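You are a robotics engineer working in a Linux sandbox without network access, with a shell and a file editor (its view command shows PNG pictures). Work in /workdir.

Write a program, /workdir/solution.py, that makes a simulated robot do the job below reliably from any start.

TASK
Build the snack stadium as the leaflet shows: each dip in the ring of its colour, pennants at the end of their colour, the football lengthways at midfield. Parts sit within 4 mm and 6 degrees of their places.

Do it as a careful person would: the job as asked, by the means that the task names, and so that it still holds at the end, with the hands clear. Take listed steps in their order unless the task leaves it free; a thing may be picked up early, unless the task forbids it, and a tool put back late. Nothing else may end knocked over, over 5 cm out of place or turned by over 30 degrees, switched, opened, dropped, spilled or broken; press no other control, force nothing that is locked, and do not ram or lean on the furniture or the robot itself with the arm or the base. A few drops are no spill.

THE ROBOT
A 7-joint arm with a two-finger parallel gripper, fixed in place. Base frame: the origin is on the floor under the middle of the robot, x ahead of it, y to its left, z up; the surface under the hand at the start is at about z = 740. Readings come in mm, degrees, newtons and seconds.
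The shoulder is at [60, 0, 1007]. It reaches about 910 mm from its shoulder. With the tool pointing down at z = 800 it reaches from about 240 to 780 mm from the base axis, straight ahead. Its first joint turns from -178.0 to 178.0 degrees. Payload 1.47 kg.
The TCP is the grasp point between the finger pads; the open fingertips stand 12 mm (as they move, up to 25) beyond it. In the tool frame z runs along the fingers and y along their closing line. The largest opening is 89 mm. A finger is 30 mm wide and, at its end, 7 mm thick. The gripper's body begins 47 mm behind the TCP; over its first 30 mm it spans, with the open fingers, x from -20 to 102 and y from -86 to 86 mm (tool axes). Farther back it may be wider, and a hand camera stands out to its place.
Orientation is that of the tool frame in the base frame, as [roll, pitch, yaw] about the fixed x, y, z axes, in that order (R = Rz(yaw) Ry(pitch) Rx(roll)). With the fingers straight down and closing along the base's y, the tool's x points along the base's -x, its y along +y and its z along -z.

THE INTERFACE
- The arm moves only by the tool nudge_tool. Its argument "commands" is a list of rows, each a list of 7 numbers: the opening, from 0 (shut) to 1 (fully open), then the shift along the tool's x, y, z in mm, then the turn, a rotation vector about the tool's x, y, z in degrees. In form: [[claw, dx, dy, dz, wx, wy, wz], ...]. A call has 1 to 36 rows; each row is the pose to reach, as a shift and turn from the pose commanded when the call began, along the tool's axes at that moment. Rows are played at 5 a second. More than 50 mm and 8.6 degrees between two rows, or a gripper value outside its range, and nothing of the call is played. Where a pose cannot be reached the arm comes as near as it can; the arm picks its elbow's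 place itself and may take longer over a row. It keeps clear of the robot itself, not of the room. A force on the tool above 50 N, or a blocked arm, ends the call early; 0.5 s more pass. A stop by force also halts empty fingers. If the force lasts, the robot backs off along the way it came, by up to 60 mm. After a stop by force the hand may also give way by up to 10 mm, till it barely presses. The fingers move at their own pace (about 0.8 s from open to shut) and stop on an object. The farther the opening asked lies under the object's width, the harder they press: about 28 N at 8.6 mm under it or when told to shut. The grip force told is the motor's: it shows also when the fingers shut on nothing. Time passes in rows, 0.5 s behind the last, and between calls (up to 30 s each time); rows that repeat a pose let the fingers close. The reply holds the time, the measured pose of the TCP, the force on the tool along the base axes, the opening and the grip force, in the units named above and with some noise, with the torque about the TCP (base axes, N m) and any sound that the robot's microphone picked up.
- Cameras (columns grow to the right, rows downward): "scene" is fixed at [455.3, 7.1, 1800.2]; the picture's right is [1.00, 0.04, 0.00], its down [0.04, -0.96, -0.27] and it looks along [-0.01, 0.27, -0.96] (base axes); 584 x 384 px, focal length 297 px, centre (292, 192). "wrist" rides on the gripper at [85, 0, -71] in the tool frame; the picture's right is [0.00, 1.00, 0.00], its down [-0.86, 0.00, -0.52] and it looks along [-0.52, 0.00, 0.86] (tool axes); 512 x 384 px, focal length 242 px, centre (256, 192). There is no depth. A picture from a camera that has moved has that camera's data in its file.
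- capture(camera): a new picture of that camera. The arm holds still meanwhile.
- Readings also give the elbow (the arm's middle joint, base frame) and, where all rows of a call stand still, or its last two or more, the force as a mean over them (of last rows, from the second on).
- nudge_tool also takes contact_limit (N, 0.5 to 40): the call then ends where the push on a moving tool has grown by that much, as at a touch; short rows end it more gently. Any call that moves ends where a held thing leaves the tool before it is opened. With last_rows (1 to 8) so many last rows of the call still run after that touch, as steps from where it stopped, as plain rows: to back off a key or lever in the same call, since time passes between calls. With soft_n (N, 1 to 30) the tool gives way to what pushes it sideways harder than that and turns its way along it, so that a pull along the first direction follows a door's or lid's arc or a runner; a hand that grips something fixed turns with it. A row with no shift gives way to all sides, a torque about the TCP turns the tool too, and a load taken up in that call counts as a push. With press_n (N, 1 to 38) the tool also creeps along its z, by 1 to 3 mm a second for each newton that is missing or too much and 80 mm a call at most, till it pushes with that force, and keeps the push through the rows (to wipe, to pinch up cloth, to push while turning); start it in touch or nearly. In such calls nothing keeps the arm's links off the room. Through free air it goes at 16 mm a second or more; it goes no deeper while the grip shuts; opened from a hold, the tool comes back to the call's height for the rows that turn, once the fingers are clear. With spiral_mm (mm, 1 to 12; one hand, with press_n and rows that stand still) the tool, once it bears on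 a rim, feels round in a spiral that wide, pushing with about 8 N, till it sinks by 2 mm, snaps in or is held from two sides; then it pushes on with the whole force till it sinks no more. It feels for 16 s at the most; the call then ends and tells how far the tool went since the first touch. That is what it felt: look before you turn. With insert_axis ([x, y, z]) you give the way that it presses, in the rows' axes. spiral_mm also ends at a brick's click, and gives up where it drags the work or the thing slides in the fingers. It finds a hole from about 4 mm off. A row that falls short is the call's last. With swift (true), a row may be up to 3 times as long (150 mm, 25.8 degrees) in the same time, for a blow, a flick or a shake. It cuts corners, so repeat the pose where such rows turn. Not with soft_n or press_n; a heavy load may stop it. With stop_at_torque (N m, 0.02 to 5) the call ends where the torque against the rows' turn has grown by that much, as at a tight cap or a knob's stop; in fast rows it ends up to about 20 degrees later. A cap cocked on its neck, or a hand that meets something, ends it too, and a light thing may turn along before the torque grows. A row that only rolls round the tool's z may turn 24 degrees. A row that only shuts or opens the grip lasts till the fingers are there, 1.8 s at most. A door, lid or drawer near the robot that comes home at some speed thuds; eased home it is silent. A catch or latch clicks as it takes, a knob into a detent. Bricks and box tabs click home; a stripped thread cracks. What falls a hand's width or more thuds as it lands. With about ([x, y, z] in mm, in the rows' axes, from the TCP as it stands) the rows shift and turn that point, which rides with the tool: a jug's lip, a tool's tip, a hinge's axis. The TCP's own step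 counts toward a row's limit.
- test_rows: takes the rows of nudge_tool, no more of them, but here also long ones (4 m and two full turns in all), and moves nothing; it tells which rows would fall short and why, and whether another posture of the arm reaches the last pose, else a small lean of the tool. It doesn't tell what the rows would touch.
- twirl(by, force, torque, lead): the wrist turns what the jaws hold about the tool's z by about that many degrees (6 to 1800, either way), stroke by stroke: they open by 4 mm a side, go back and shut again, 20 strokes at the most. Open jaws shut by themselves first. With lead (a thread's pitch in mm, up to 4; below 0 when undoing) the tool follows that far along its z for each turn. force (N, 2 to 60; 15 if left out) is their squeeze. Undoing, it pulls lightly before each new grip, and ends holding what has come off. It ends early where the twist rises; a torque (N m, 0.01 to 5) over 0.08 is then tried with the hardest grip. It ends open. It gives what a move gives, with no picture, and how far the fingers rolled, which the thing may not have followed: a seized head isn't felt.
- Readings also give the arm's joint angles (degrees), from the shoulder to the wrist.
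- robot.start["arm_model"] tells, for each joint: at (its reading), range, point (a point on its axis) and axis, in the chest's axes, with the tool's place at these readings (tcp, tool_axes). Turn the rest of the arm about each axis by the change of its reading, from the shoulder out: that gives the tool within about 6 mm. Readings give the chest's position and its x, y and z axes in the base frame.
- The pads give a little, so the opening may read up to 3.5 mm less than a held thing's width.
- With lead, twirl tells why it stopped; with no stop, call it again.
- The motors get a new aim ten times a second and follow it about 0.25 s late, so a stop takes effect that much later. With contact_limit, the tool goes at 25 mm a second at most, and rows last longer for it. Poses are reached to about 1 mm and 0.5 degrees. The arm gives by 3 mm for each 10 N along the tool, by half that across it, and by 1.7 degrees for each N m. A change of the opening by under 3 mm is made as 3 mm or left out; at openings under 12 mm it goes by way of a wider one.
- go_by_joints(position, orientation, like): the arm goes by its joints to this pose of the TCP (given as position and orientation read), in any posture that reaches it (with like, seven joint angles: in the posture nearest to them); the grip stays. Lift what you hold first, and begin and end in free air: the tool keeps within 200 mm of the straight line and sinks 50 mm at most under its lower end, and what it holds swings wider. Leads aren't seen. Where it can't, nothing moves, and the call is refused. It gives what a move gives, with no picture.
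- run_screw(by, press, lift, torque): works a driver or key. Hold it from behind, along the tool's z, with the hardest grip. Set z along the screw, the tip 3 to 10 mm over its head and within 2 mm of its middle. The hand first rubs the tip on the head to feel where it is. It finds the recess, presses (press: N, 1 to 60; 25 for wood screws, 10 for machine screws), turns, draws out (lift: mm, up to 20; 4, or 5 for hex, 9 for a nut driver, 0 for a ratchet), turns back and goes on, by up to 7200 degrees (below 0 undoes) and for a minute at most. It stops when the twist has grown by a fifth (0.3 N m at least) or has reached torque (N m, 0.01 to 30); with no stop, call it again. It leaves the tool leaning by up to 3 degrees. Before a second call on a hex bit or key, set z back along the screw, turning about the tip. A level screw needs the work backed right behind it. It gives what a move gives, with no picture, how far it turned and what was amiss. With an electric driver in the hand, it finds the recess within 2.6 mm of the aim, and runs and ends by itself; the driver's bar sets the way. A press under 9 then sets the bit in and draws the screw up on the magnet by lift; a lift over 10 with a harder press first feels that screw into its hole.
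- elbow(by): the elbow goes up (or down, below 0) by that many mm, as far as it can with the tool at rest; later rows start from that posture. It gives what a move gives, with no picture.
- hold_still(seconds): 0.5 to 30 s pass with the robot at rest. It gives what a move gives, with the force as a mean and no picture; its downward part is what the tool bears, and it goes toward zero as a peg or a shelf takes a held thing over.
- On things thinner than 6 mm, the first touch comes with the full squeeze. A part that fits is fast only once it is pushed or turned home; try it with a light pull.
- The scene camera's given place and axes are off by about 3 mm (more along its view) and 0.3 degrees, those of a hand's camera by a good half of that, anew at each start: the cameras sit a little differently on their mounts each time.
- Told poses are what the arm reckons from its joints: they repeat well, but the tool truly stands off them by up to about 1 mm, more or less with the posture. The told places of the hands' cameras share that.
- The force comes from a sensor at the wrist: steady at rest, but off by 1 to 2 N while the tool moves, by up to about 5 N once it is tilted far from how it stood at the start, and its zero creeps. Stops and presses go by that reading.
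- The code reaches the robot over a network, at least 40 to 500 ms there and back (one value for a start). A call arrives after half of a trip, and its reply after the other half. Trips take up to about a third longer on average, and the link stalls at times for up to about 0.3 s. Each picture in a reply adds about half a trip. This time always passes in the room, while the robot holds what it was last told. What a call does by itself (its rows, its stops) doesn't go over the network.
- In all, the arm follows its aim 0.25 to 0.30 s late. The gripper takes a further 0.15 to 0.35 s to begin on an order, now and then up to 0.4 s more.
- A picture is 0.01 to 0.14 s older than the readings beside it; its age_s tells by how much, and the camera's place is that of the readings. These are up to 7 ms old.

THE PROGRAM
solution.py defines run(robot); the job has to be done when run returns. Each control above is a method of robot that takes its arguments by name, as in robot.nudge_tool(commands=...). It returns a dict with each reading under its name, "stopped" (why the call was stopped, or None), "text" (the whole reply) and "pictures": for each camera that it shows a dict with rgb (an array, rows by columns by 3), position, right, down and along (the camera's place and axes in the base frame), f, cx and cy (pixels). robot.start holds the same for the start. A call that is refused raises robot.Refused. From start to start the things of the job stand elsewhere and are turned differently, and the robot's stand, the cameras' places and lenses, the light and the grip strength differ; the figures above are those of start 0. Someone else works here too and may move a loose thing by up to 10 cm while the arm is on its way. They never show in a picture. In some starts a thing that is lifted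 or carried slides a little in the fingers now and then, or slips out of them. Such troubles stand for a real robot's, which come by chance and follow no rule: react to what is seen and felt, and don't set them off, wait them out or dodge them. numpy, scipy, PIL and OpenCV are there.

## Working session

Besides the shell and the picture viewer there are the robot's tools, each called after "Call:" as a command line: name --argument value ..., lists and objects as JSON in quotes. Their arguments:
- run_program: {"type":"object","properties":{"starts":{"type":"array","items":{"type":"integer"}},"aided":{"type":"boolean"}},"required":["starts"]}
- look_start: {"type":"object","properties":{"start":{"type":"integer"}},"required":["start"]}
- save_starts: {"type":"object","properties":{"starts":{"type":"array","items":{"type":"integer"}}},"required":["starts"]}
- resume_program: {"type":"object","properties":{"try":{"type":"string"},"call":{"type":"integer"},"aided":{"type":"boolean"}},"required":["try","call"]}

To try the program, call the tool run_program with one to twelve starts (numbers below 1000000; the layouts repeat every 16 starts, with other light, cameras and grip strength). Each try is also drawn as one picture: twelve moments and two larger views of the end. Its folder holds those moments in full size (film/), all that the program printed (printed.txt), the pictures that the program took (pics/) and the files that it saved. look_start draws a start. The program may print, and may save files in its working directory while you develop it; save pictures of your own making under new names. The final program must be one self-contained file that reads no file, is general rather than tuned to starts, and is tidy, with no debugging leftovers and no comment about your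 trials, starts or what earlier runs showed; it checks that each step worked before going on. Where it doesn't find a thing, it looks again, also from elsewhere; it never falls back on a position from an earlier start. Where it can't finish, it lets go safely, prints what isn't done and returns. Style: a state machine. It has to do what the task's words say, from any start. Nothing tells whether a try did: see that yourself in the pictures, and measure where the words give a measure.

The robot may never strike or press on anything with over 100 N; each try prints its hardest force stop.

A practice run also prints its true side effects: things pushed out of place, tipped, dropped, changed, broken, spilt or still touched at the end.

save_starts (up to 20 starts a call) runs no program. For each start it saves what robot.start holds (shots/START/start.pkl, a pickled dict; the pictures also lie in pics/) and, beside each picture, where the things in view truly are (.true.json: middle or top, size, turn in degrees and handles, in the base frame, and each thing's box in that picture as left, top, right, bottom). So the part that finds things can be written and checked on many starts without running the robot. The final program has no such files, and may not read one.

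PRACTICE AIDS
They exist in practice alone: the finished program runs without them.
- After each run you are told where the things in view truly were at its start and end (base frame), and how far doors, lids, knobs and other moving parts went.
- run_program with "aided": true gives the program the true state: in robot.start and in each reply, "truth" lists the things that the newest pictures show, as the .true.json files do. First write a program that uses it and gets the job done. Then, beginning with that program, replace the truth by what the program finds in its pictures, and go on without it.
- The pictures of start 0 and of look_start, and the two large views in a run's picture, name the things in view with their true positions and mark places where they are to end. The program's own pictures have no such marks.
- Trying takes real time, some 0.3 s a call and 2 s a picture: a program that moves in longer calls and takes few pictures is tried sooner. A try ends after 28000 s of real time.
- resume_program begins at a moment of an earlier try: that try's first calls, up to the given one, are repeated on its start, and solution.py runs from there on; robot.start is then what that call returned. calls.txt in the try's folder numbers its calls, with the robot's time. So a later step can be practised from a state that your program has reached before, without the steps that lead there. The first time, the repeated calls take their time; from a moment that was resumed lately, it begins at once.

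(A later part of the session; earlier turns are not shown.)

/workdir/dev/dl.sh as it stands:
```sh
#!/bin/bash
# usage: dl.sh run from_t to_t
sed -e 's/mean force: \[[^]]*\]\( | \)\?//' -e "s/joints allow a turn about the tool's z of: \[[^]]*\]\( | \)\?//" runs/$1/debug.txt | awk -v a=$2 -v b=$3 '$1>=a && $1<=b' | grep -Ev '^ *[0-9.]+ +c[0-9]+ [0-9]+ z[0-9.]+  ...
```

```bash
cd /workdir; ls runs | tail -8; for s in 16 17 18 21; do echo "=== $s"; grep -n "SCRIPTED\|!! Int" runs/031_start$s/debug.txt | cut -c1-150; done; echo; sh dev/dl.sh 031_start16 980 1300 | grep -v "   pic\|   fit" | cut -c1-220 | tail -40
```

```text
030_start7
030_start9
031_start16
031_start17
031_start18
031_start19
031_start20
031_start21
=== 16
225: 360.5 !! SCRIPTED DROP football 4
226: 362.6 !! Interrupted in CARRY: scripted
539: 867.2 !! SCRIPTED DROP short wall 9
540: 870.5 !! Interrupted in CARRY: scripted
603:1048.5 !! Interrupted in GRASP: the short wall is not in the hand
=== 17
66: 169.2 !! SCRIPTED DROP yellow dip 0
67: 171.2 !! Interrupted in CARRY: scripted
193: 384.9 !! SCRIPTED DROP goal post 3
194: 387.7 !! Interrupted in CARRY: scripted
274: 557.5 !! Interrupted in RELEASE: the arm fell short
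=== 18
468: 756.8 !! SCRIPTED DROP short wall 10
469: 760.2 !! Interrupted in CARRY: scripted
531: 967.5 !! SCRIPTED DROP short wall 3
532: 969.5 !! Interrupted in CARRY: scripted
762:1328.8 !! SCRIPTED DROP orange pennant 3
763:1331.0 !! Interrupted in CARRY: scripted
886:1598.7 !! Interrupted in INSERT: the arm fell short
=== 21
159: 275.2 !! SCRIPTED DROP goal post 7
160: 277.9 !! Interrupted in CARRY: scripted

1181.7    test: would fall short: row 4, 5, 6, 7, 8, 9, 10, 11, 12, 13, 14, 15, 16, 17 (row 4: the arm would meet the robot's body; short by 23.0 mm and 7.0 degrees; another posture of the arm reaches the last pose)
1181.7    test: would fall short: row 6, 7, 8, 9, 10, 11, 12, 13, 14, 15, 16, 17, 18, 19, 20, 21, 34, 35, 36 (row 6: the arm would meet the robot's body; short by 7.0 mm and 7.0 degrees; another posture of the arm re
1181.7    test: would fall short: row 4, 5, 6, 7, 8, 9, 10, 11, 12, 13, 14, 15, 34 (row 4: the arm would meet the robot's body; short by 33.0 mm and 5.0 degrees; another posture of the arm reaches the last pose)
1181.7    test: would fall short: row 4, 5, 6, 7, 8, 9, 10, 11, 12, 13, 14, 15, 34 (row 4: the arm would meet the robot's body; short by 33.0 mm and 5.0 degrees; another posture of the arm reaches the last pose)
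1181.7    test: would fall short: row 4, 5, 6, 7, 8, 9, 10, 11, 12, 13, 14, 15, 16 (row 4: the arm would meet the robot's body; short by 34.0 mm and 6.0 degrees; another posture of the arm reaches the last pose)
1181.7    test: would fall short: row 4, 5, 6, 7, 8, 9, 10, 11, 12, 13, 14, 15, 16 (row 4: the arm would meet the robot's body; short by 34.0 mm and 6.0 degrees; another posture of the arm reaches the last pose)
1181.7    test: would fall short: row 3, 4, 5, 6, 7, 8, 9, 10, 11 (row 3: the arm would meet the robot's body; short by 34.0 mm and 6.0 degrees; another posture of the arm reaches the last pose)
1181.7    test: would fall short: row 3, 4, 5, 6, 7, 8, 9, 10, 11 (row 3: the arm would meet the robot's body; short by 34.0 mm and 6.0 degrees; another posture of the arm reaches the last pose)
1181.7    test: would fall short: row 4, 5, 6, 7, 8, 9, 10, 11, 12, 13, 14, 15, 16 (row 4: the arm would meet the robot's body; short by 21.0 mm and 6.0 degrees; another posture of the arm reaches the last pose)
1181.7    test: would fall short: row 3, 4, 5, 6, 7, 8, 9, 32, 35 (row 3: the arm would meet the robot's body; short by 33.0 mm and 5.0 degrees; another posture of the arm reaches the last pose)
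1181.7    test: would fall short: row 3, 4, 5, 6, 7, 8, 9, 32, 35 (row 3: the arm would meet the robot's body; short by 33.0 mm and 5.0 degrees; another posture of the arm reaches the last pose)
1181.7    test: would fall short: row 4, 5, 6, 7, 8, 9, 10, 11, 12, 13, 14, 15, 16 (row 4: the arm would meet the robot's body; short by 21.0 mm and 6.0 degrees; another posture of the arm reaches the last pose)
1181.7    test: would fall short: row 4, 5, 6, 7, 8, 9, 10, 11, 12, 13, 14, 15 (row 4: the arm would meet the robot's body; short by 57.0 mm and 13.0 degrees; another posture of the arm reaches the last pose)
1181.7    test: would fall short: row 4, 5, 6, 7, 8, 9, 10, 11, 12, 13, 14, 15 (row 4: the arm would meet the robot's body; short by 58.0 mm and 14.0 degrees; another posture of the arm reaches the last pose)
1181.7    test: would fall short: row 6, 7, 8, 9, 10, 11, 12, 13, 14, 15, 16, 17, 18, 19, 20, 21, 22 (row 6: the arm would meet the robot's body; short by 6.0 mm and 7.0 degrees; another posture of the arm reaches th
1181.7    test: would fall short: row 6, 7, 8, 9, 10, 11, 12, 13, 14, 15, 16, 17, 18, 19, 20, 21, 22 (row 6: the arm would meet the robot's body; short by 6.0 mm and 7.0 degrees; another posture of the arm reaches th
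1181.7    test: would fall short: row 4, 5, 6, 7, 8, 9, 10, 11, 12, 13, 14, 15, 34 (row 4: the arm would meet the robot's body; short by 34.0 mm and 6.0 degrees; another posture of the arm reaches the last pose)
1181.7    test: would fall short: row 4, 5, 6, 7, 8, 9, 10, 11, 12, 13, 14, 15, 34 (row 4: the arm would meet the robot's body; short by 34.0 mm and 6.0 degrees; another posture of the arm reaches the last pose)
1181.7    test: would fall short: row 7, 8, 9, 10, 11, 12, 13, 14, 15, 16, 17, 18, 19, 20, 21, 22, 23, 24 (row 7: the arm would meet the robot's body; short by 6.0 mm and 7.0 degrees; another posture of the arm reach
1181.7    test: would fall short: row 7, 8, 9, 10, 11, 12, 13, 14, 15, 16, 17, 18, 19, 20, 21, 22, 23, 24 (row 7: the arm would meet the robot's body; short by 6.0 mm and 7.0 degrees; another posture of the arm reach
1181.7    test: would fall short: row 4, 5, 6, 7, 8, 9, 10, 11, 12, 13, 14, 15, 16 (row 4: the arm would meet the robot's body; short by 25.0 mm and 7.0 degrees; another posture of the arm reaches the last pose)
1181.7    test: would fall short: row 4, 5, 6, 7, 8, 9, 10, 11, 12, 13, 14, 15 (row 4: the arm would meet the robot's body; short by 21.0 mm and 6.0 degrees; another posture of the arm reaches the last pose)
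1181.7    test: would fall short: row 7, 8, 9, 10, 11, 12, 13, 14, 15, 16, 17, 18, 19, 20, 21, 22, 23, 24, 35 (row 7: the arm would meet the robot's body; short by 6.0 mm and 7.0 degrees; no clear posture reaches the
1181.7    test: would fall short: row 7, 8, 9, 10, 11, 12, 13, 14, 15, 16, 17, 18, 19, 20, 21, 22, 23, 24, 35 (row 7: the arm would meet the robot's body; short by 6.0 mm and 7.0 degrees; no clear posture reaches the
1181.7    test: would fall short: row 3, 4, 5, 6, 7, 8, 9, 35, 36 (row 3: the arm would meet the robot's body; short by 34.0 mm and 6.0 degrees; another posture of the arm reaches the last pose)
1181.7    test: would fall short: row 4, 5, 6, 7, 8, 9, 10, 11, 12, 13, 14, 15 (row 4: the arm would meet the robot's body; short by 22.0 mm and 3.0 degrees; another posture of the arm reaches the last pose)
1181.7    test: would fall short: row 4, 5, 6, 7, 8, 9, 10, 11, 12, 13, 14, 15 (row 4: the arm would meet the robot's body; short by 22.0 mm and 3.0 degrees; another posture of the arm reaches the last pose)
1181.7    test: would fall short: row 3, 4, 5, 6, 7, 8, 9, 10 (row 3: the arm would meet the robot's body; short by 24.0 mm and 4.0 degrees; another posture of the arm reaches the last pose)
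1181.7    test: would fall short: row 3, 4, 5, 6, 7, 8, 9, 10 (row 3: the arm would meet the robot's body; short by 24.0 mm and 4.0 degrees; another posture of the arm reaches the last pose)
1181.7    test: would fall short: row 4, 5, 6, 7, 8, 9, 10, 11, 12, 13, 14, 15, 16 (row 4: the arm would meet the robot's body; short by 23.0 mm and 7.0 degrees; another posture of the arm reaches the last pose)
1181.7    test: would fall short: row 6, 7, 8, 9, 10, 11, 12, 13, 14, 15, 16, 17, 18, 19, 20, 21, 34, 35, 36 (row 6: the arm would meet the robot's body; short by 6.0 mm and 7.0 degrees; another posture of the arm re
1181.7    test: would fall short: row 6, 7, 8, 9, 10, 11, 12, 13, 14, 15, 16, 17, 18, 19, 20, 21, 34, 35, 36 (row 6: the arm would meet the robot's body; short by 6.0 mm and 7.0 degrees; another posture of the arm re
1181.7    test: would fall short: row 6, 7, 8, 9, 10, 11, 12, 13, 14, 15, 16, 17, 18, 19, 20, 21, 22, 23, 24, 25, 26 (row 6: the arm would meet the robot's body; short by 11.0 mm and 15.0 degrees; another posture of 
1181.7 FINISH call 625
1205.2 !! Not done: the short wall at (-150, 0) on the board
1205.2 !! Not done: the scoreboard at (0, 110) on the board
1205.2 !! Not done: the blue pennant at (-150, 110) on the board
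1205.2 !! Not done: the orange pennant at (150, 110) on the board
1205.2 !! Not done: the orange pennant at (150, -110) on the board
1205.2 !! Not done: the blue pennant at (-150, -110) on the board
```

View /workdir/runs/031_start16/film.png

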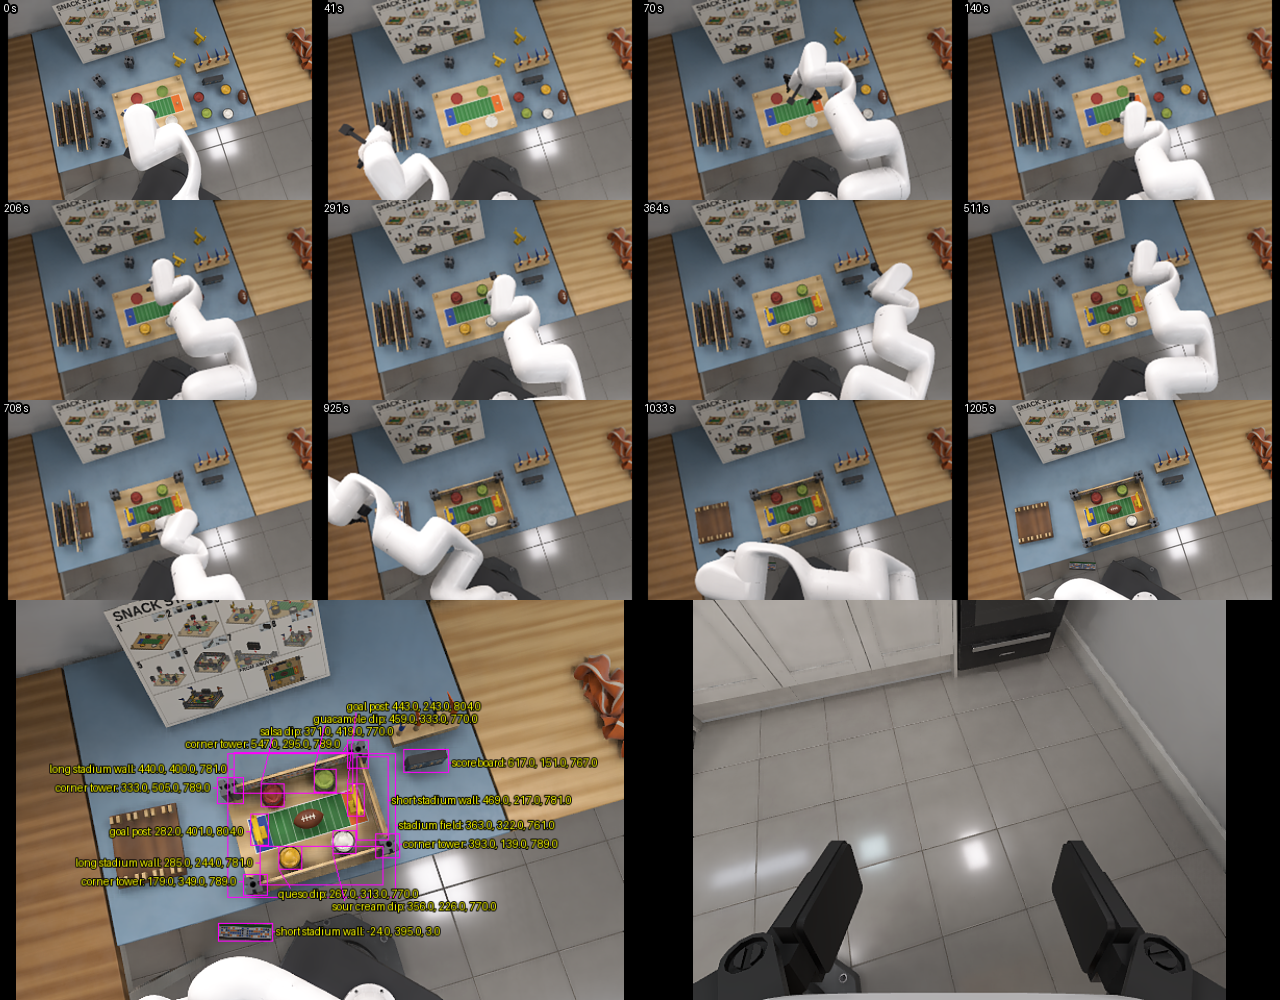

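```bash
cd /workdir && cat > dev/dq.sh <<'E'
#!/bin/bash
# usage: dq.sh run from_t to_t : quiet log
sh dev/dl.sh $1 $2 $3 | grep -v "   pic\|   fit\|   test" | sed -e 's/; the commanded pose is now the measured one//' -e 's/  */ /g' | cut -c1-${4:-215}
E
sh dev/dq.sh 031_start16 850 1182; echo; sh dev/dq.sh 031_start17 380 620 | grep -v "Not done"
```

```text
 863.0 GRASP call 411
 865.3 c412 4 z806.1 F[-0.2, -0.4, 0.0] M[0.08, -0.08, -0.01] w6.0 g27 
 867.2 c413 5 co5 z835.3 F[-0.4, -0.6, -0.5] M[0.09, -0.1, -0.01] w6.0 g27 
 867.2 !! SCRIPTED DROP short wall 9
 870.5 !! Interrupted in CARRY: scripted
 870.5 RECOVER call 414
 876.8 CHOOSE call 417
 876.8 SEARCH call 417
 904.6 hunt short wall 70 pics 5 [146.1 587.1 766.6] u[ 0.57 -0.82 0.02] marks [ 1.86 -2.29] cpu 5 [([146.0, 587.0, 767.0], 90)]
 904.6 lost [] cpu 6.8
 904.6 CHOOSE call 433
 904.6 EXAMINE call 433
 936.1 hunt short wall 25 pics 5 [146.5 587.3 766.4] u[ 0.58 -0.82 0.03] marks [ 2.37 -2.85] cpu 4 [([146.0, 587.0, 767.0], 90)]
 936.1 CHOOSE call 449
 936.1 the short wall at (-150, 0) on the board cost 24.0 grip 3.5 pick 1.7 place 1.2 open 78/78 at [ 5.05 -22.02 29. ] w 58 REST [171. 322. 837.] u[-0.71 0.7 0. ] back 0 0 pick [ 82. 590. 788. 134. 2. 45.] place [ 
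 936.1 APPROACH call 450
 962.9 GRASP call 459
 965.0 c460 4 z788.8 F[-0.5, -0.4, -0.4] M[0.07, -0.15, 0.02] w62.8 g0 
 967.2 c461 8 co2.5 z783.6 F[-0.6, -0.2, -0.3] M[0.04, -0.15, -0.01] w62.8 g0 
 968.5 c462 3 z784.5 F[-0.4, -0.4, -0.3] M[0.07, -0.12, 0.02] w62.8 g0 
 970.6 c463 4 z785.7 F[-0.6, -0.2, -0.1] M[0.11, -0.17, 0.02] w58.0 g27 
 972.7 c464 5 co5 z815.6 F[-0.2, -0.1, -0.4] M[0.02, -0.08, -0.01] w58.0 g28 
 972.7 CARRY call 464
 983.1 SET_DOWN call 466
 983.1 held s0.29 n153 [ 0.11 -0.02 0.37 0.01 0.11 0. ] SLID [-0.89 0.52 -0.1 -0.82 -1.01 -0.03]
 990.0 c468 15 co4 [34.21 -4.1 -0.35 0.23 -0.03 -0.19] F[-0.75 -0.34 0. ] M[-0.01 -0.04 -0.1 ] w58.0 g28 
 990.0 held s0.55 n149 [ 0.01 0.27 0.12 -0.06 -0.03 0.08] SLID [-1.95 -0.11 -0.12 -0.64 1.17 0.41]
 992.4 c470 6 co4 [ 9.88 -1.97 -0.39 -0.11 0. 0.01] F[-0.76 -0.48 0. ] M[-0.01 -0.03 -0.11] w58.0 g28 
 994.6 c471 8 co2.5 [-2.35 0.21 -0.11 -0.11 0. 0.01] F[ 0.11 -0.79 0.22] M[-0.02 -0.06 -0.1 ] w58.0 g28 stopped in row 8: TOUCH
 996.5 c472 4 z843.8 F[-0.3, -0.3, -0.1] M[0.04, -0.09, -0.01] w78.0 g0 heard: thud, thud
1000.8 c473 18 z983.7 F[-0.6, -0.3, -0.5] M[0.06, -0.15, -0.03] w78.0 g0 
1000.8 CHOOSE call 473
1000.8 EXAMINE call 473
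1027.0 hunt short wall 25 pics 5 [ 80.7 376.6 768.2] u[-0.13 -0.14 0.98] marks [-0.01 -0.02] cpu 4 []
1027.0 CHOOSE call 491
1027.0 the short wall at (-150, 0) on the board cost 11.3 grip 0.7 pick 0.2 place 5.9 open 26/20 at [13.33 -0. 57.88] w 6 back 0 0 pick [ 89. 382. 797. 47. -11. -8.] place [ 65. 482. 810. -19. 0. -8.] cpu 2.1
1027.0 APPROACH call 492
1046.5 GRASP call 500
1048.5 c501 4 z796.7 F[-0.5, -0.5, -0.2] M[0.06, -0.1, -0.02] w0.0 g23 
1048.5 !! Interrupted in GRASP: the short wall is not in the hand
1048.5 RECOVER call 501
1055.2 CHOOSE call 504
1055.2 SEARCH call 504
1080.9 hunt short wall 70 pics 5 None cpu 5 []
1080.9 hunt short wall 170 pics 5 [-333.4 421.7 751.2] u[ 0.69 -0.7 0.16] marks [0. 0.] cpu 8 []
1080.9 lost [] cpu 15.3
1080.9 CHOOSE call 522
1080.9 EXAMINE call 522
1125.2 hunt short wall 25 pics 5 None cpu 3 []
1125.2 CHOOSE call 539
1125.2 SEARCH call 539
1153.7 hunt short wall 70 pics 5 None cpu 5 []
1153.7 hunt short wall 170 pics 5 [-706.2 226.1 798.5] u[-0.28 -0.16 0.95] marks [0. 0.] cpu 8 []
1153.7 lost [] cpu 14.9
1153.7 CHOOSE call 556
1153.7 EXAMINE call 556
1181.7 hunt short wall 25 pics 2 [-720.8 239.5 774. ] u[ 0.12 -0.21 0.97] marks [0. 0.] cpu 2 []
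1181.7 CHOOSE call 565
1181.7 FINISH call 625

 380.3 GRASP call 174
 382.9 c175 4 z810.9 F[-0.6, -0.7, 0.2] M[0.1, -0.08, 0.01] w12.2 g28 
 384.9 c176 5 co5 z841.6 F[-0.7, -0.5, -0.1] M[0.06, -0.08, -0.01] w11.5 g28 
 384.9 !! SCRIPTED DROP goal post 3
 387.7 !! Interrupted in CARRY: scripted
 387.7 RECOVER call 177
 394.7 CHOOSE call 180
 394.7 SEARCH call 180
 425.8 hunt goal post 70 pics 5 [659.5 492.1 791.2] u[0.38 0.37 0.85] marks [0.] cpu 6 [([660.0, 492.0, 792.0], 32)]
 425.8 lost [] cpu 8.6
 425.8 CHOOSE call 196
 425.8 EXAMINE call 196
 450.1 hunt goal post 25 pics 3 [660.1 492.2 791.2] u[0.38 0.37 0.85] marks [0.] cpu 2 [([660.0, 492.0, 792.0], 32)]
 450.1 CHOOSE call 206
 450.1 the goal post at (-113, 0) on the board cost 13.2 grip 0.7 pick 0.0 place 2.6 open 29/29 at [ 0. 12.05 48.96] w 9 REST [538. 190. 739.] u[-0. -0. 1.] back 0 0 pick [ 39. 764. 795. 5. 0. -28.] place [ 21. 502.
 450.1 APPROACH call 207
 468.3 GRASP call 215
 470.8 c216 4 z795.5 F[-0.3, -0.7, -0.4] M[0.11, -0.07, 0.02] w11.5 g28 
 472.9 c217 5 co5 z825.2 F[-0.3, -1.0, -0.2] M[0.13, -0.03, 0.04] w11.5 g28 
 472.9 CARRY call 217
 479.1 SET_DOWN call 218
 479.1 held s0.79 n116 [ 0.67 0.04 -0.51 -0.02 0.02 -0.05] SLID [-0.19 0.44 0.89 0.32 0.14 -0.07]
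 481.1 c220 4 co4 [-0.13 -0.35 35.12 -0.13 -0.01 -0.16] F[-0.81 0.81 -0.7 ] M[-0.13 -0.05 0.11] w11.5 g27 
 481.1 held s0.82 n116 [ 0.17 0.03 -0.13 0.02 0.17 0.05] SLID [ 0.11 -0.22 0.25 -0.24 -0.12 -0.01]
 483.9 c222 7 co4 [-0.5 -0.39 10.57 -0.37 -0.13 -0.17] F[-0.77 0.68 -0.7 ] M[-0.12 -0.06 0.1 ] w11.5 g28 
 485.9 c223 8 co2.5 [-0.8 -1.03 2.47 -0.37 -0.13 -0.17] F[-0.57 1.02 -0.2 ] M[-0.11 -0.04 0.08] w11.5 g28 stopped in row 6: TOUCH
 487.9 c224 4 z789.2 F[-0.3, -1.0, -0.5] M[0.11, -0.08, 0.09] w29.1 g0 
 491.9 c225 16 z900.2 F[-0.4, -0.9, -0.5] M[0.11, -0.1, 0.08] w29.1 g0 
 491.9 CHOOSE call 225
 491.9 EXAMINE call 225
 512.0 hunt goal post 25 pics 3 [538.1 189.6 790.3] u[-0. -0. 1.] marks [0.] cpu 2 [([538.0, 189.0, 792.0], 0)]
 512.0 CHOOSE call 241
 512.0 the goal post at (-113, 0) on the board cost 1.6 grip 0.0 pick 0.0 place 0.1 open 32/32 at [ 0. 0. 72.] w 12 back 0 0 pick [ 22. 514. 811. 8. 0. -0.] place [ 61. 565. 825. -14. 0. -0.] cpu 0.7
 512.0 APPROACH call 242
 528.6 GRASP call 250
 530.9 c251 4 z811.0 F[-0.2, 0.2, -0.1] M[-0.03, -0.03, -0.01] w11.5 g28 
 533.0 c252 5 co5 z840.9 F[-0.2, 0.2, -0.5] M[-0.04, -0.03, -0.02] w11.5 g28 
 533.0 CARRY call 252
 539.4 ALIGN call 253
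 539.4 held s0.52 n155 [-0.07 0.06 -0.52 -0.03 0.06 -0.02] 
 543.2 held s0.63 n155 [-0.19 0.27 -0.46 -0.27 0.15 -0.07] 
 543.2 INSERT call 257
 545.7 c258 7 [ 0.38 0.7 18.51 0.07 -0.07 0.01] F[-0.15 -0.14 -0.5 ] M[ 0.03 -0.02 0. ] w11.5 g28 
 548.5 c259 10 pr5.5so1.2 [-0.01 0.07 -1.19 0.07 -0.07 0.01] F[ 0.12 -0.27 3.5 ] M[-0. -0.01 0.01] w11.5 g28 
 550.6 c260 7 pr7.5so1.2 [ 0.01 0.07 -1.29 0.07 0.03 0.01] F[ 0.11 -0.4 6.8 ] M[-0.04 0.02 0.01] w11.5 g28 
 553.0 c261 8 pr2.5so1.2 [-0.01 0.07 -1.29 0.07 -0.07 0.01] F[-0.37 -0.19 2.3 ] M[ 0.04 -0.04 0. ] w11.5 g28 
 553.0 RELEASE call 261
 554.9 c262 4 z822.2 F[-0.5, 0.1, -0.5] M[-0.02, -0.08, 0.01] w32.3 g0 
 557.5 c263 13 z894.5 F[-0.6, 0.0, -0.5] M[-0.01, -0.1, 0.01] w32.3 g0 out of reach, approached as far as the arm can: row 9 (row 9: joint 6, 7 at its end (1 is at the shoulder); short by 8.0 mm and 0.0 degrees)
 557.5 !! Interrupted in RELEASE: the arm fell short
 557.5 RECOVER call 263
 560.5 CHOOSE call 265
 560.5 the goal post at (113, 0) on the board cost 3.1 grip 0.0 pick 0.1 place 0.0 open 32/32 at [ 0. 0. 72.] w 12 back 0 0 pick [ 61. 565. 823. -14. 0. -0.] place [ 38. 557. 823. 10. 0. -0.] cpu 0.7
 560.5 APPROACH call 266
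 564.9 c269 1 co5 z891.6 F[-0.3, 0.2, -0.1] M[-0.03, -0.04, 0.0] w32.3 g0 out of reach, approached as far as the arm can: row 1 (row 1: joint 6, 7 at its end (1 is at the shoulder); short by 7.0 mm and 1.0 degrees)
 571.9 GRASP call 274
 574.5 c275 4 z824.6 F[-0.5, 0.3, -0.4] M[-0.04, -0.07, 0.0] w11.5 g28 
 576.5 c276 5 co5 z855.0 F[-0.4, 0.2, -0.5] M[-0.03, -0.06, -0.01] w11.5 g28 
 576.5 CARRY call 276
 581.3 ALIGN call 277
 581.3 held s0.67 n154 [-0.07 0.1 -0.62 0.02 -0.03 0.12] 
 585.0 held s0.67 n154 [-0.2 0.16 -0.46 -0.09 0. 0.15] 
 585.0 INSERT call 281
 587.3 c282 6 [-0.24 -0.01 18.63 0.22 0.04 0.09] F[-0.49 0.09 -0.5 ] M[-0.01 -0.08 0. ] w11.5 g28 
 590.1 c283 10 pr5.5so1.5 [-0.06 0.07 0.03 0.22 -0.06 0.09] F[ 0.11 -0.27 6.4 ] M[-0.06 -0.02 -0. ] w11.5 g28 
 592.2 c284 7 pr7.5so1.5 [ 0.02 0.14 0.03 0.22 -0.06 0.09] F[-0.46 -0.24 8. ] M[-0.14 -0.13 0.03] w11.5 g28 
 594.6 c285 8 pr2.5so1.5 [ 0.03 0.19 0.13 0.42 -0.36 0.09] F[-0.45 -0.4 3. ] M[-0.08 -0.02 -0. ] w11.5 g28 
 594.6 RELEASE call 285
 596.5 c286 4 z822.8 F[-0.5, 0.2, -0.2] M[-0.02, -0.08, 0.01] w31.7 g0 
 599.9 c287 13 z909.0 F[-0.3, 0.0, -0.6] M[-0.01, -0.04, -0.01] w31.7 g0 
 599.9 VERIFY call 287
 599.9 placed goal post [-0.04 -0.15 0. -0.11 0.11 0.03] OK
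 599.9 CHOOSE call 288
 599.9 FINISH call 343
```

```bash
cd /workdir && sh dev/dq.sh 031_start18 750 1800 190 | grep -v "Not done" | grep -v "^ *[0-9.]* c[0-9]* [0-9]* z\|APPROACH\|GRASP call\|CARRY call\|CHOOSE call\|final\|ALIGN\|RELEASE\|VERIFY" | awk '$1<1130 || $1>1320' | head -120; echo; grep "test:" runs/031_start21/debug.txt | tail -3 | cut -c1-260;  grep "test:" runs/031_start17/debug.txt | tail -3 | cut -c1-260; head -3 runs/031_start17/calls.txt
```

```text
 756.8 c343 5 co5 z842.9 F[0.7, -0.1, 0.9] M[0.0, 0.13, 0.01] w6.1 g24 
 756.8 !! SCRIPTED DROP short wall 10
 760.2 !! Interrupted in CARRY: scripted
 760.2 RECOVER call 344
 766.8 SEARCH call 347
 797.0 hunt short wall 70 pics 5 [219.1 479.2 757.2] u[ 0.57 -0.67 -0.48] marks [ 1.97 -1.88] cpu 5 [([219.0, 479.0, 756.0], 117)]
 797.0 lost [] cpu 6.7
 797.0 EXAMINE call 363
 830.1 hunt short wall 25 pics 5 [218.7 479. 757. ] u[ 0.57 -0.67 -0.48] marks [ 2.24 -2.11] cpu 3 [([219.0, 479.0, 756.0], 117)]
 830.1 the short wall at (150, 0) on the board cost 32.9 grip 7.4 pick 1.6 place 5.2 open 77/77 at [-4.87 17.45 23.6 ] w 57 REST [434. 102. 838.] u[-0.71 -0.71 -0. ] back 0 0 pick [ 72. 498.
 856.6 c390 8 co2.5 z772.3 F[0.5, -0.1, 1.7] M[-0.1, 0.14, 0.05] w61.9 g0 stopped in row 5: TOUCH
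 862.0 c393 5 co5 z803.8 F[0.3, 0.2, 0.8] M[-0.1, 0.11, 0.01] w57.2 g25 
 872.4 SET_DOWN call 395
 872.4 held s0.65 n192 [-0.64 -0.09 0.48 0.05 -0. -0.09] SLID [-0.25 -1.3 0.41 -0.05 0.28 0.3 ]
 877.8 c397 15 co4 [-34.51 4.49 0.44 -0.07 -0.12 -0.13] F[-0.91 -0.03 0.14] M[0.01 0.08 0.13] w57.2 g25 
 877.8 held s0.79 n192 [-0.09 -0.04 -0.16 -0.04 0.16 -0.03] SLID [-0.32 -0.32 -0.06 -0.49 0.08 0.35]
 880.6 c399 7 co4 [-9.87 0.75 0.26 -0.06 -0.11 0.22] F[-0.71 -0.06 0.42] M[0.04 0.1 0.12] w57.2 g26 
 882.7 c400 8 co2.5 [-0.94 -0.41 -0.23 -0.06 -0.11 0.22] F[-1.31 0.02 0.14] M[-0. 0.07 0.1 ] w57.2 g25 stopped in row 7: TOUCH
 889.3 EXAMINE call 402
 919.5 hunt short wall 25 pics 5 [409.8 84.4 837. ] u[-0.67 -0.74 -0. ] marks [ 0.22 -0.26] cpu 4 [([410.0, 84.0, 837.0], 90)]
 919.5 the short wall at (-150, 0) on the board cost 20.6 grip 4.5 pick 10.2 place 5.9 open 26/20 at [20.93 -0. 63.88] w 6 back 32 0 pick [ 10. 334. 816. -136. 12. 64.] place [ 61. 472. 817.
 967.5 c433 5 co5 z846.2 F[0.4, -0.3, 0.9] M[-0.09, 0.16, 0.06] w6.1 g24 
 967.5 !! SCRIPTED DROP short wall 3
 969.5 !! Interrupted in CARRY: scripted
 969.5 RECOVER call 434
 984.0 held s0.39 n66 [-0.05 0.07 0.01 -0. -0.01 -0.02] 
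 987.3 held s0.38 n66 [-0.05 0.1 0. 0. -0.01 -0.02] 
 987.3 INSERT call 442
 989.7 c443 6 [-1.82 0.09 97.71 -0.17 3.98 0. ] F[ 0.21 -0.35 0.6 ] M[0.08 0.11 0.01] w6.1 g24 
 996.1 c444 28 co7 [-2.06 0.48 75.7 0.12 4.18 -0.18] F[ 0.5 -0.35 0.8 ] M[0.08 0.15 0.02] w6.1 g24 
1003.1 c445 31 co7 [ 1.13 0.06 69.11 -0.16 -0.02 0.09] F[ 0.43 -0.56 0.6 ] M[0.09 0.13 0.03] w6.1 g24 
1009.6 c446 29 co7 [-0.27 0.43 60.45 0.11 0.08 -0.08] F[ 0.36 -0.49 0.8 ] M[0.09 0.13 0.03] w6.1 g24 
1016.2 c447 29 pr8.6so1.4 [ 3.66 0.13 31.47 -0.26 -5.32 -0.46] F[-1.69 -0.71 5.4 ] M[ 0.11 -0.15 0.05] w6.1 g24 
1020.6 c448 18 pr12.6so1.4 [ 2.27 -0.16 2.58 -0.35 -5.32 -0.51] F[-1.34 -0.5 4.8 ] M[ 0.09 -0.16 0.04] w6.1 g24 
1022.9 c449 8 pr3.6so1.4 [ 1.26 -0.29 3.46 -0.26 -4.62 -0.46] F[-0.7 -0. 2.8] M[ 0.06 -0.01 0.05] w6.1 g24 
1027.7 placed short wall [ 0.11 -0.29 -0. 0.01 -0. 0.04] OK
1027.7 the short wall at (150, 0) on the board cost 11.0 grip 1.3 pick 0.2 place 5.1 open 26/26 at [11.89 -0. 57.59] w 6 back 0 0 pick [ 87. 566. 806. -41. 0. -15.] place [ 25. 472. 810. 20.
1047.8 c463 5 co5 z835.6 F[0.7, -0.3, 0.7] M[0.03, 0.14, 0.02] w6.1 g24 
1058.3 held s0.90 n79 [-0.02 0.05 -0.06 0. -0.02 -0.05] 
1061.7 held s0.87 n77 [-0.01 0.02 0.03 0. -0.01 -0.02] 
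1061.7 INSERT call 469
1064.2 c470 6 [-1.14 0.2 98.35 0.01 3.87 -0.1 ] F[ 0.57 -0.42 0.9 ] M[ 0.08 0.11 -0. ] w6.1 g24 
1070.5 c471 28 co7 [-1.95 0.38 75.84 0.4 4.17 -0.11] F[ 0.36 -0.35 0.6 ] M[ 0.07 0.06 -0.01] w6.1 g24 
1077.5 c472 31 co7 [ 0.98 0.15 69.07 0.39 0.27 -0.09] F[ 0.43 -0.56 0.8 ] M[0.1 0.09 0.01] w6.1 g24 
1084.1 c473 29 co7 [-0.15 -0.05 61.31 0. -0.03 0.3 ] F[ 0.36 -0.35 0.8 ] M[ 0.09 0.08 -0. ] w6.1 g24 
1090.6 c474 29 pr8.9so1.7 [ 0.37 0.31 1.79 0. -0.13 0.3 ] F[ 0.36 -0.63 0.8 ] M[0.12 0.08 0.03] w6.1 g24 
1093.0 c475 8 pr3.9so1.7 [ 0.54 0.24 -0.34 0. -0.23 0.3 ] F[ 1.07 -0.06 4.5 ] M[ 0.12 0.31 -0.01] w6.1 g24 
1097.7 placed short wall [-0.36 0.11 0. -0. 0.05 0.31] OK
1097.7 the scoreboard at (0, 110) on the board cost 11.3 grip 3.1 pick 6.8 place 1.4 open 31/42 at [-6.88 -0. 53.83] w 22 back 0 0 pick [ 13. 735. 794. -60. 0. -35.] place [ 44. 541. 851. -9
1118.9 c489 5 co5 z824.7 F[1.0, -0.2, 0.4] M[0.11, 0.18, -0.07] w22.0 g25 
1126.1 held s0.82 n65 [ 0.06 0.43 -0.02 0.02 -0.02 -0.08] 
1328.8 c591 5 co5 z855.2 F[0.8, -0.2, 1.0] M[0.02, 0.16, 0.01] w11.9 g25 
1328.8 !! SCRIPTED DROP orange pennant 3
1331.0 !! Interrupted in CARRY: scripted
1331.0 RECOVER call 592
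1337.8 SEARCH call 595
1367.2 hunt orange pennant 70 pics 5 [768.7 100. 762.1] u[ 0.92 -0.05 -0.39] marks [0.] cpu 6 []
1367.2 lost [] cpu 9.2
1367.2 EXAMINE call 611
1393.5 hunt orange pennant 25 pics 3 [768.5 99.7 762.1] u[ 0.92 -0.05 -0.39] marks [0.] cpu 2 []
1393.5 the orange pennant at (150, 110) on the board cost 39.0 grip 4.7 pick 1.0 place 0.8 open 32/32 at [-2.77 26.31 42.63] w 12 REST [557. -25. 746.] u[0. 1. 0.] back 0 0 pick [ 8. 724. 78
1421.5 c632 5 co5 z817.2 F[1.1, -0.1, 0.8] M[0.05, 0.21, -0.02] w11.9 g24 
1427.3 SET_DOWN call 633
1427.3 held s0.64 n128 [ 0.1 -0.02 -0.2 0.01 -0.01 0.09] SLID [ 0.08 -0.13 0.01 -1.64 -0.12 0.39]
1429.3 c635 4 co4 [ 0.18 35.23 0.43 0.03 -0.17 0.04] F[-0.8 1.3 -0.3] M[0.09 0.07 0.07] w11.9 g25 
1429.3 held s0.74 n127 [ 0.28 0.03 -0.4 0.01 0.05 0.02] SLID [-0.02 0.11 -0.11 -0.51 -0.06 0.07]
1432.1 c637 7 co4 [ 0.27 9.72 -0.11 0.02 -0.17 0.22] F[-0.8 1.4 -0.2] M[0.11 0.08 0.07] w11.9 g25 
1434.2 c638 8 co2.5 [-0.22 1.12 -0.31 0.02 -0.17 0.22] F[-0.6 1.7 -0.2] M[0.08 0.08 0.08] w11.9 g25 stopped in row 7: TOUCH
1438.7 EXAMINE call 640
1469.7 hunt orange pennant 25 pics 5 [557.2 20.7 746.5] u[-0.01 1. -0.01] marks [0.] cpu 3 []
1469.7 the orange pennant at (150, 110) on the board cost 17.2 grip 3.7 pick 0.8 place 1.7 open 32/32 at [-2.77 26.31 57.37] w 12 back 0 8 pick [ 4. 499. 773. -93. -1. -45.] place [ 26. 571.
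1498.4 c667 5 co5 z802.8 F[1.4, -1.1, 0.3] M[0.17, 0.15, -0.16] w11.5 g25 
1504.2 held s0.72 n94 [-0.01 0.45 -0.23 -0.03 -0.03 0.6 ] SLID [ 0.74 -0.05 0.12 -0.33 -0.49 0.45]
1508.1 held s0.80 n96 [ 0.01 0.04 0.04 -0.01 0. 0.08] SLID [ 0.09 -0.03 -0.03 0.01 -0.06 0.07]
1508.1 INSERT call 672
1510.6 c673 6 [-0.31 -0.03 28.5 0.07 -0.13 -0.01] F[-0.41 0.64 0.8 ] M[ 0.04 -0.04 0.04] w11.5 g25 
1513.4 c674 10 pr6.8so1.8 [-0.83 -0.27 22.38 -0.57 0.15 -0.06] F[-0.47 2.14 6.1 ] M[-0.1 -0.07 0.07] w11.5 g25 
1515.4 c675 6 [ 0.64 -0.84 26.05 -0.01 -0.36 0. ] F[-0.4 1. 0.7] M[-0.04 -0.03 0.04] w11.5 g25 
1518.2 c676 10 pr6.7so2.1 [-0.41 -1.25 22.69 -0.32 -0.25 -0.04] F[0.54 1.32 6.3 ] M[-0.15 -0.08 0.06] w11.5 g24 
1520.1 c677 6 [ 1.5 0.55 25.17 0.36 -0.03 0.02] F[-0.52 0.84 0.8 ] M[-0.01 -0.05 0.05] w11.5 g25 
1522.9 c678 10 pr6.8so2.0 [ 1.93 0.63 9.37 0.36 -0.03 0.02] F[-0.48 1.06 0.9 ] M[-0.02 -0.03 0.03] w11.5 g25 
1525.7 c679 10 pr8.8so2.0 [ 1.41 0.76 -2.39 0.04 0.15 -0.09] F[-0.31 2.02 8.1 ] M[-0.18 -0.07 0.04] w11.5 g25 
1528.0 c680 8 pr3.8so2.0 [ 1.83 0.64 -2.34 0.14 0.09 -0.02] F[-1.22 1.93 3.7 ] M[-0.07 0.01 -0. ] w11.5 g25 
1533.8 placed orange pennant [-0.34 1.29 -0.18 -0.06 0.16 0.62] BAD
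1533.8 the orange pennant at (150, 110) on the board cost 8.0 grip 1.5 pick 0.0 place 0.4 open 32/32 at [ 0. 0. 79.] w 12 back 0 0 pick [ 28. 565. 883. 7. 0. -0.] place [ 28. 564. 883. 106. 
1553.0 c694 5 co5 z913.3 F[1.3, -0.5, 0.7] M[0.08, 0.2, 0.0] w11.9 g25 
1559.2 held s0.56 n123 [-0.13 -0.03 -0.44 -0. 0.08 -1.77] 
1562.9 held s0.42 n122 [-0.08 -0.01 -0.25 0.01 0.04 -0.41] SLID [0. 0. 4.96 0. 0. 0. ]
1562.9 INSERT call 699
1565.7 c700 8 [-0.52 -0.09 29.34 0.03 -0.09 0.28] F[1.27 0.58 0.4 ] M[-0.09 0.22 0.01] w11.9 g25 
1568.5 c701 10 pr6.4so2.4 [-0.32 0.39 29.14 0.13 -0.19 0.28] F[0.99 0.3 5.2 ] M[-0.14 0.21 -0. ] w11.9 g25 
1570.3 c702 5 [ 0.38 0.47 29.24 0.13 0.31 -0.12] F[0.21 0.65 6.7 ] M[-0.13 0.27 0.01] w11.9 g25 
1573.1 c703 10 pr12.7so1.7 [ 0.36 0.64 29.24 -0.07 0.21 -0.12] F[ 0.43 0.16 12.4 ] M[-0.16 0.22 0.01] w11.9 g25 
1574.8 c704 5 [-0.06 0.84 29.14 -0.07 -0.29 -0.12] F[ 1.35 -0.33 12.4 ] M[-0.15 0.16 0.01] w11.9 g25 
1577.6 c705 10 pr18.4so2.4 [-1.11 1.45 28.14 0.03 -0.19 -0.02] F[ 0.16 -1.53 18.4 ] M[-0.23 0.16 -0.01] w11.5 g25 
1579.4 c706 5 [-0.89 0.63 28.15 0.43 -0.19 -0.02] F[ 0.27 2. 16.3 ] M[-0.05 0.18 0.02] w11.5 g26 
1582.2 c707 10 pr22.3so3.0 [-2.37 1.09 25.75 0.53 -0.19 -0.02] F[-0.36 1.08 21.1 ] M[-0.12 0.13 0.02] w11.5 g25 
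1584.2 c708 6 [ 2.34 0.2 25.44 0.13 0.21 0.28] F[-1.15 2.41 15.9 ] M[0.03 0.25 0.02] w11.5 g25 
1587.0 c709 10 pr21.9so3.7 [ 3.1 0.13 24.24 0.13 0.01 0.18] F[ 0.2 2.08 21.2 ] M[-0.04 0.2 0.03] w11.5 g25 
1589.2 c710 7 [-0.39 0.08 23.74 -0.27 -0.19 0.08] F[ 1.9 1.8 12.7] M[-0.02 0.05 0.02] w11.5 g25 
1591.9 c711 10 pr18.7so3.6 [-1.85 0.14 23.14 -0.27 0.01 0.18] F[-0.42 0.16 18.9 ] M[-0.14 0.12 0.01] w11.5 g25 
1594.1 c712 7 [-0.73 -1.52 23.55 0.13 0.41 -0.12] F[-1.44 3.96 10.7 ] M[0.06 0.28 0.03] w11.5 g24 
1596.8 c713 10 pr16.7so5.2 [-0.32 -1.38 23.45 0.13 0.31 -0.12] F[-1.36 2.48 16.9 ] M[-0.07 0.21 0.02] w11.5 g25 
1598.7 c714 5 co21.9 [ 2.59 -5.67 33.76 -0.87 0.22 -0.32] F[1.2 0.51 0.3 ] M[-0.07 0.18 0.01] w11.5 g25 
1598.7 !! Interrupted in INSERT: the arm fell short
1598.7 RECOVER call 714
1604.1 held s0.53 n118 [ 0.06 0.15 0.16 -0. -0.01 0.31] 
1607.8 held s0.45 n116 [ 0.09 0.08 0.18 -0. 0.04 -0.15] 
1607.8 INSERT call 721
1610.3 c722 6 [-0.46 -0.02 28.66 0.03 0.12 -0.02] F[1.06 0.65 0.4 ] M[-0.09 0.18 0.01] w11.5 g25 
1613.0 c723 10 pr6.4so2.2 [-0.39 0.42 23.36 -0.17 -0.38 -0.02] F[0.78 0.23 5.8 ] M[-0.11 0.15 0.02] w11.5 g25 
1615.0 c724 6 [-3.4 -0.29 24.96 -0.27 0.42 -0.02] F[1.27 0.72 0.5 ] M[-0.11 0.2 0.01] w11.5 g25 
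1617.8 c725 10 pr6.5so2.5 [-3.31 -0.01 23.26 -0.27 0.02 -0.12] F[0.92 0.08 5.7 ] M[-0.16 0.16 0.01] w11.5 g25 
1619.9 c726 7 [ 2.59 -3.41 25.66 -0.37 0.02 -0.12] F[0.98 0.86 0.2 ] M[-0.13 0.14 0.01] w11.5 g25 
1622.7 c727 10 pr6.2so2.3 [ 2.58 -2.83 23.46 -0.47 0.02 -0.12] F[ 1.14 -0.69 5.7 ] M[-0.26 0.13 0.01] w11.5 g25 
1624.9 c728 7 [ 0.74 2.26 25.85 -0.06 -0.28 0.38] F[1.05 0.79 0.3 ] M[-0.12 0.16 0.02] w11.5 g25 
1627.6 c729 10 pr6.3so2.3 [ 0.85 3.11 23.15 -0.06 -0.48 0.38] F[ 1.57 -1.25 7.4 ] M[-0.26 0.12 0.01] w11.5 g25 
1629.8 c730 7 [-3.87 -2.66 25.56 0.03 0.42 -0.12] F[1.05 0.79 0.5 ] M[-0.13 0.17 0.01] w11.5 g25 
1632.5 c731 10 pr6.5so2.3 [-4.1 -2.3 23.46 -0.07 0.32 -0.12] F[ 1.21 -0.76 7.3 ] M[-0.23 0.12 0.01] w11.5 g24 
1634.9 c732 8 [ 5.78 -0.6 25.35 -0.07 -0.28 -0.12] F[1.06 0.65 0.4 ] M[-0.11 0.18 0.03] w11.5 g25 

 782.1    test: would fall short: row 6, 7, 8, 9, 11, 12, 13, 14, 15, 16, 17, 18, 19, 20, 21, 22, 23, 24, 25, 26, 27, 28, 29, 30, 31, 32, 33, 34, 35, 36 (row 6: the arm is stretched; short by 11.0 mm and 2.0 degrees;
 782.1    test: would fall short: row 8, 9, 10, 11, 12, 14, 15, 16, 17, 18, 19, 20, 21, 22, 23, 24, 25, 26, 27, 28, 29, 30, 31, 32, 33 (row 8: the arm is stretched; short by 13.0 mm and 2.0 degrees; another posture o
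 782.1    test: would fall short: row 8, 9, 10, 11, 12, 14, 15, 16, 17, 18, 19, 20, 21 (row 8: the arm is stretched; short by 13.0 mm and 2.0 degrees; another posture of the arm reaches the last pose)
 599.9    test: would fall short: row 2, 3, 4, 5, 6, 7, 8, 9, 10, 11, 12, 13, 14, 15, 16, 17, 18, 19, 20, 21, 22, 23, 24, 25, 26, 27, 28, 29, 30, 31, 32, 33, 34, 35, 36 (row 2: joint 6 at its end (1 is at the shoulde
 599.9    test: would fall short: row 2, 3, 4, 5, 6, 7, 8, 9, 10, 11, 12, 13, 14, 15, 16, 17, 18, 19, 20, 21, 22, 23, 24, 25, 26, 27, 28, 29, 30, 31, 32, 33, 34 (row 2: joint 6 at its end (1 is at the shoulder); shor
 599.9    test: would fall short: row 2, 3, 4, 5, 6, 7, 8, 9, 10, 11, 12, 13, 14, 15, 16, 17, 18, 19, 20, 21, 22, 23, 24, 25, 26, 27, 28, 29, 30, 31, 32, 33, 34 (row 2: joint 6 at its end (1 is at the shoulder); shor
1 1.5 s nudge_tool
2 7.5 s nudge_tool
3 7.7 s capture
```

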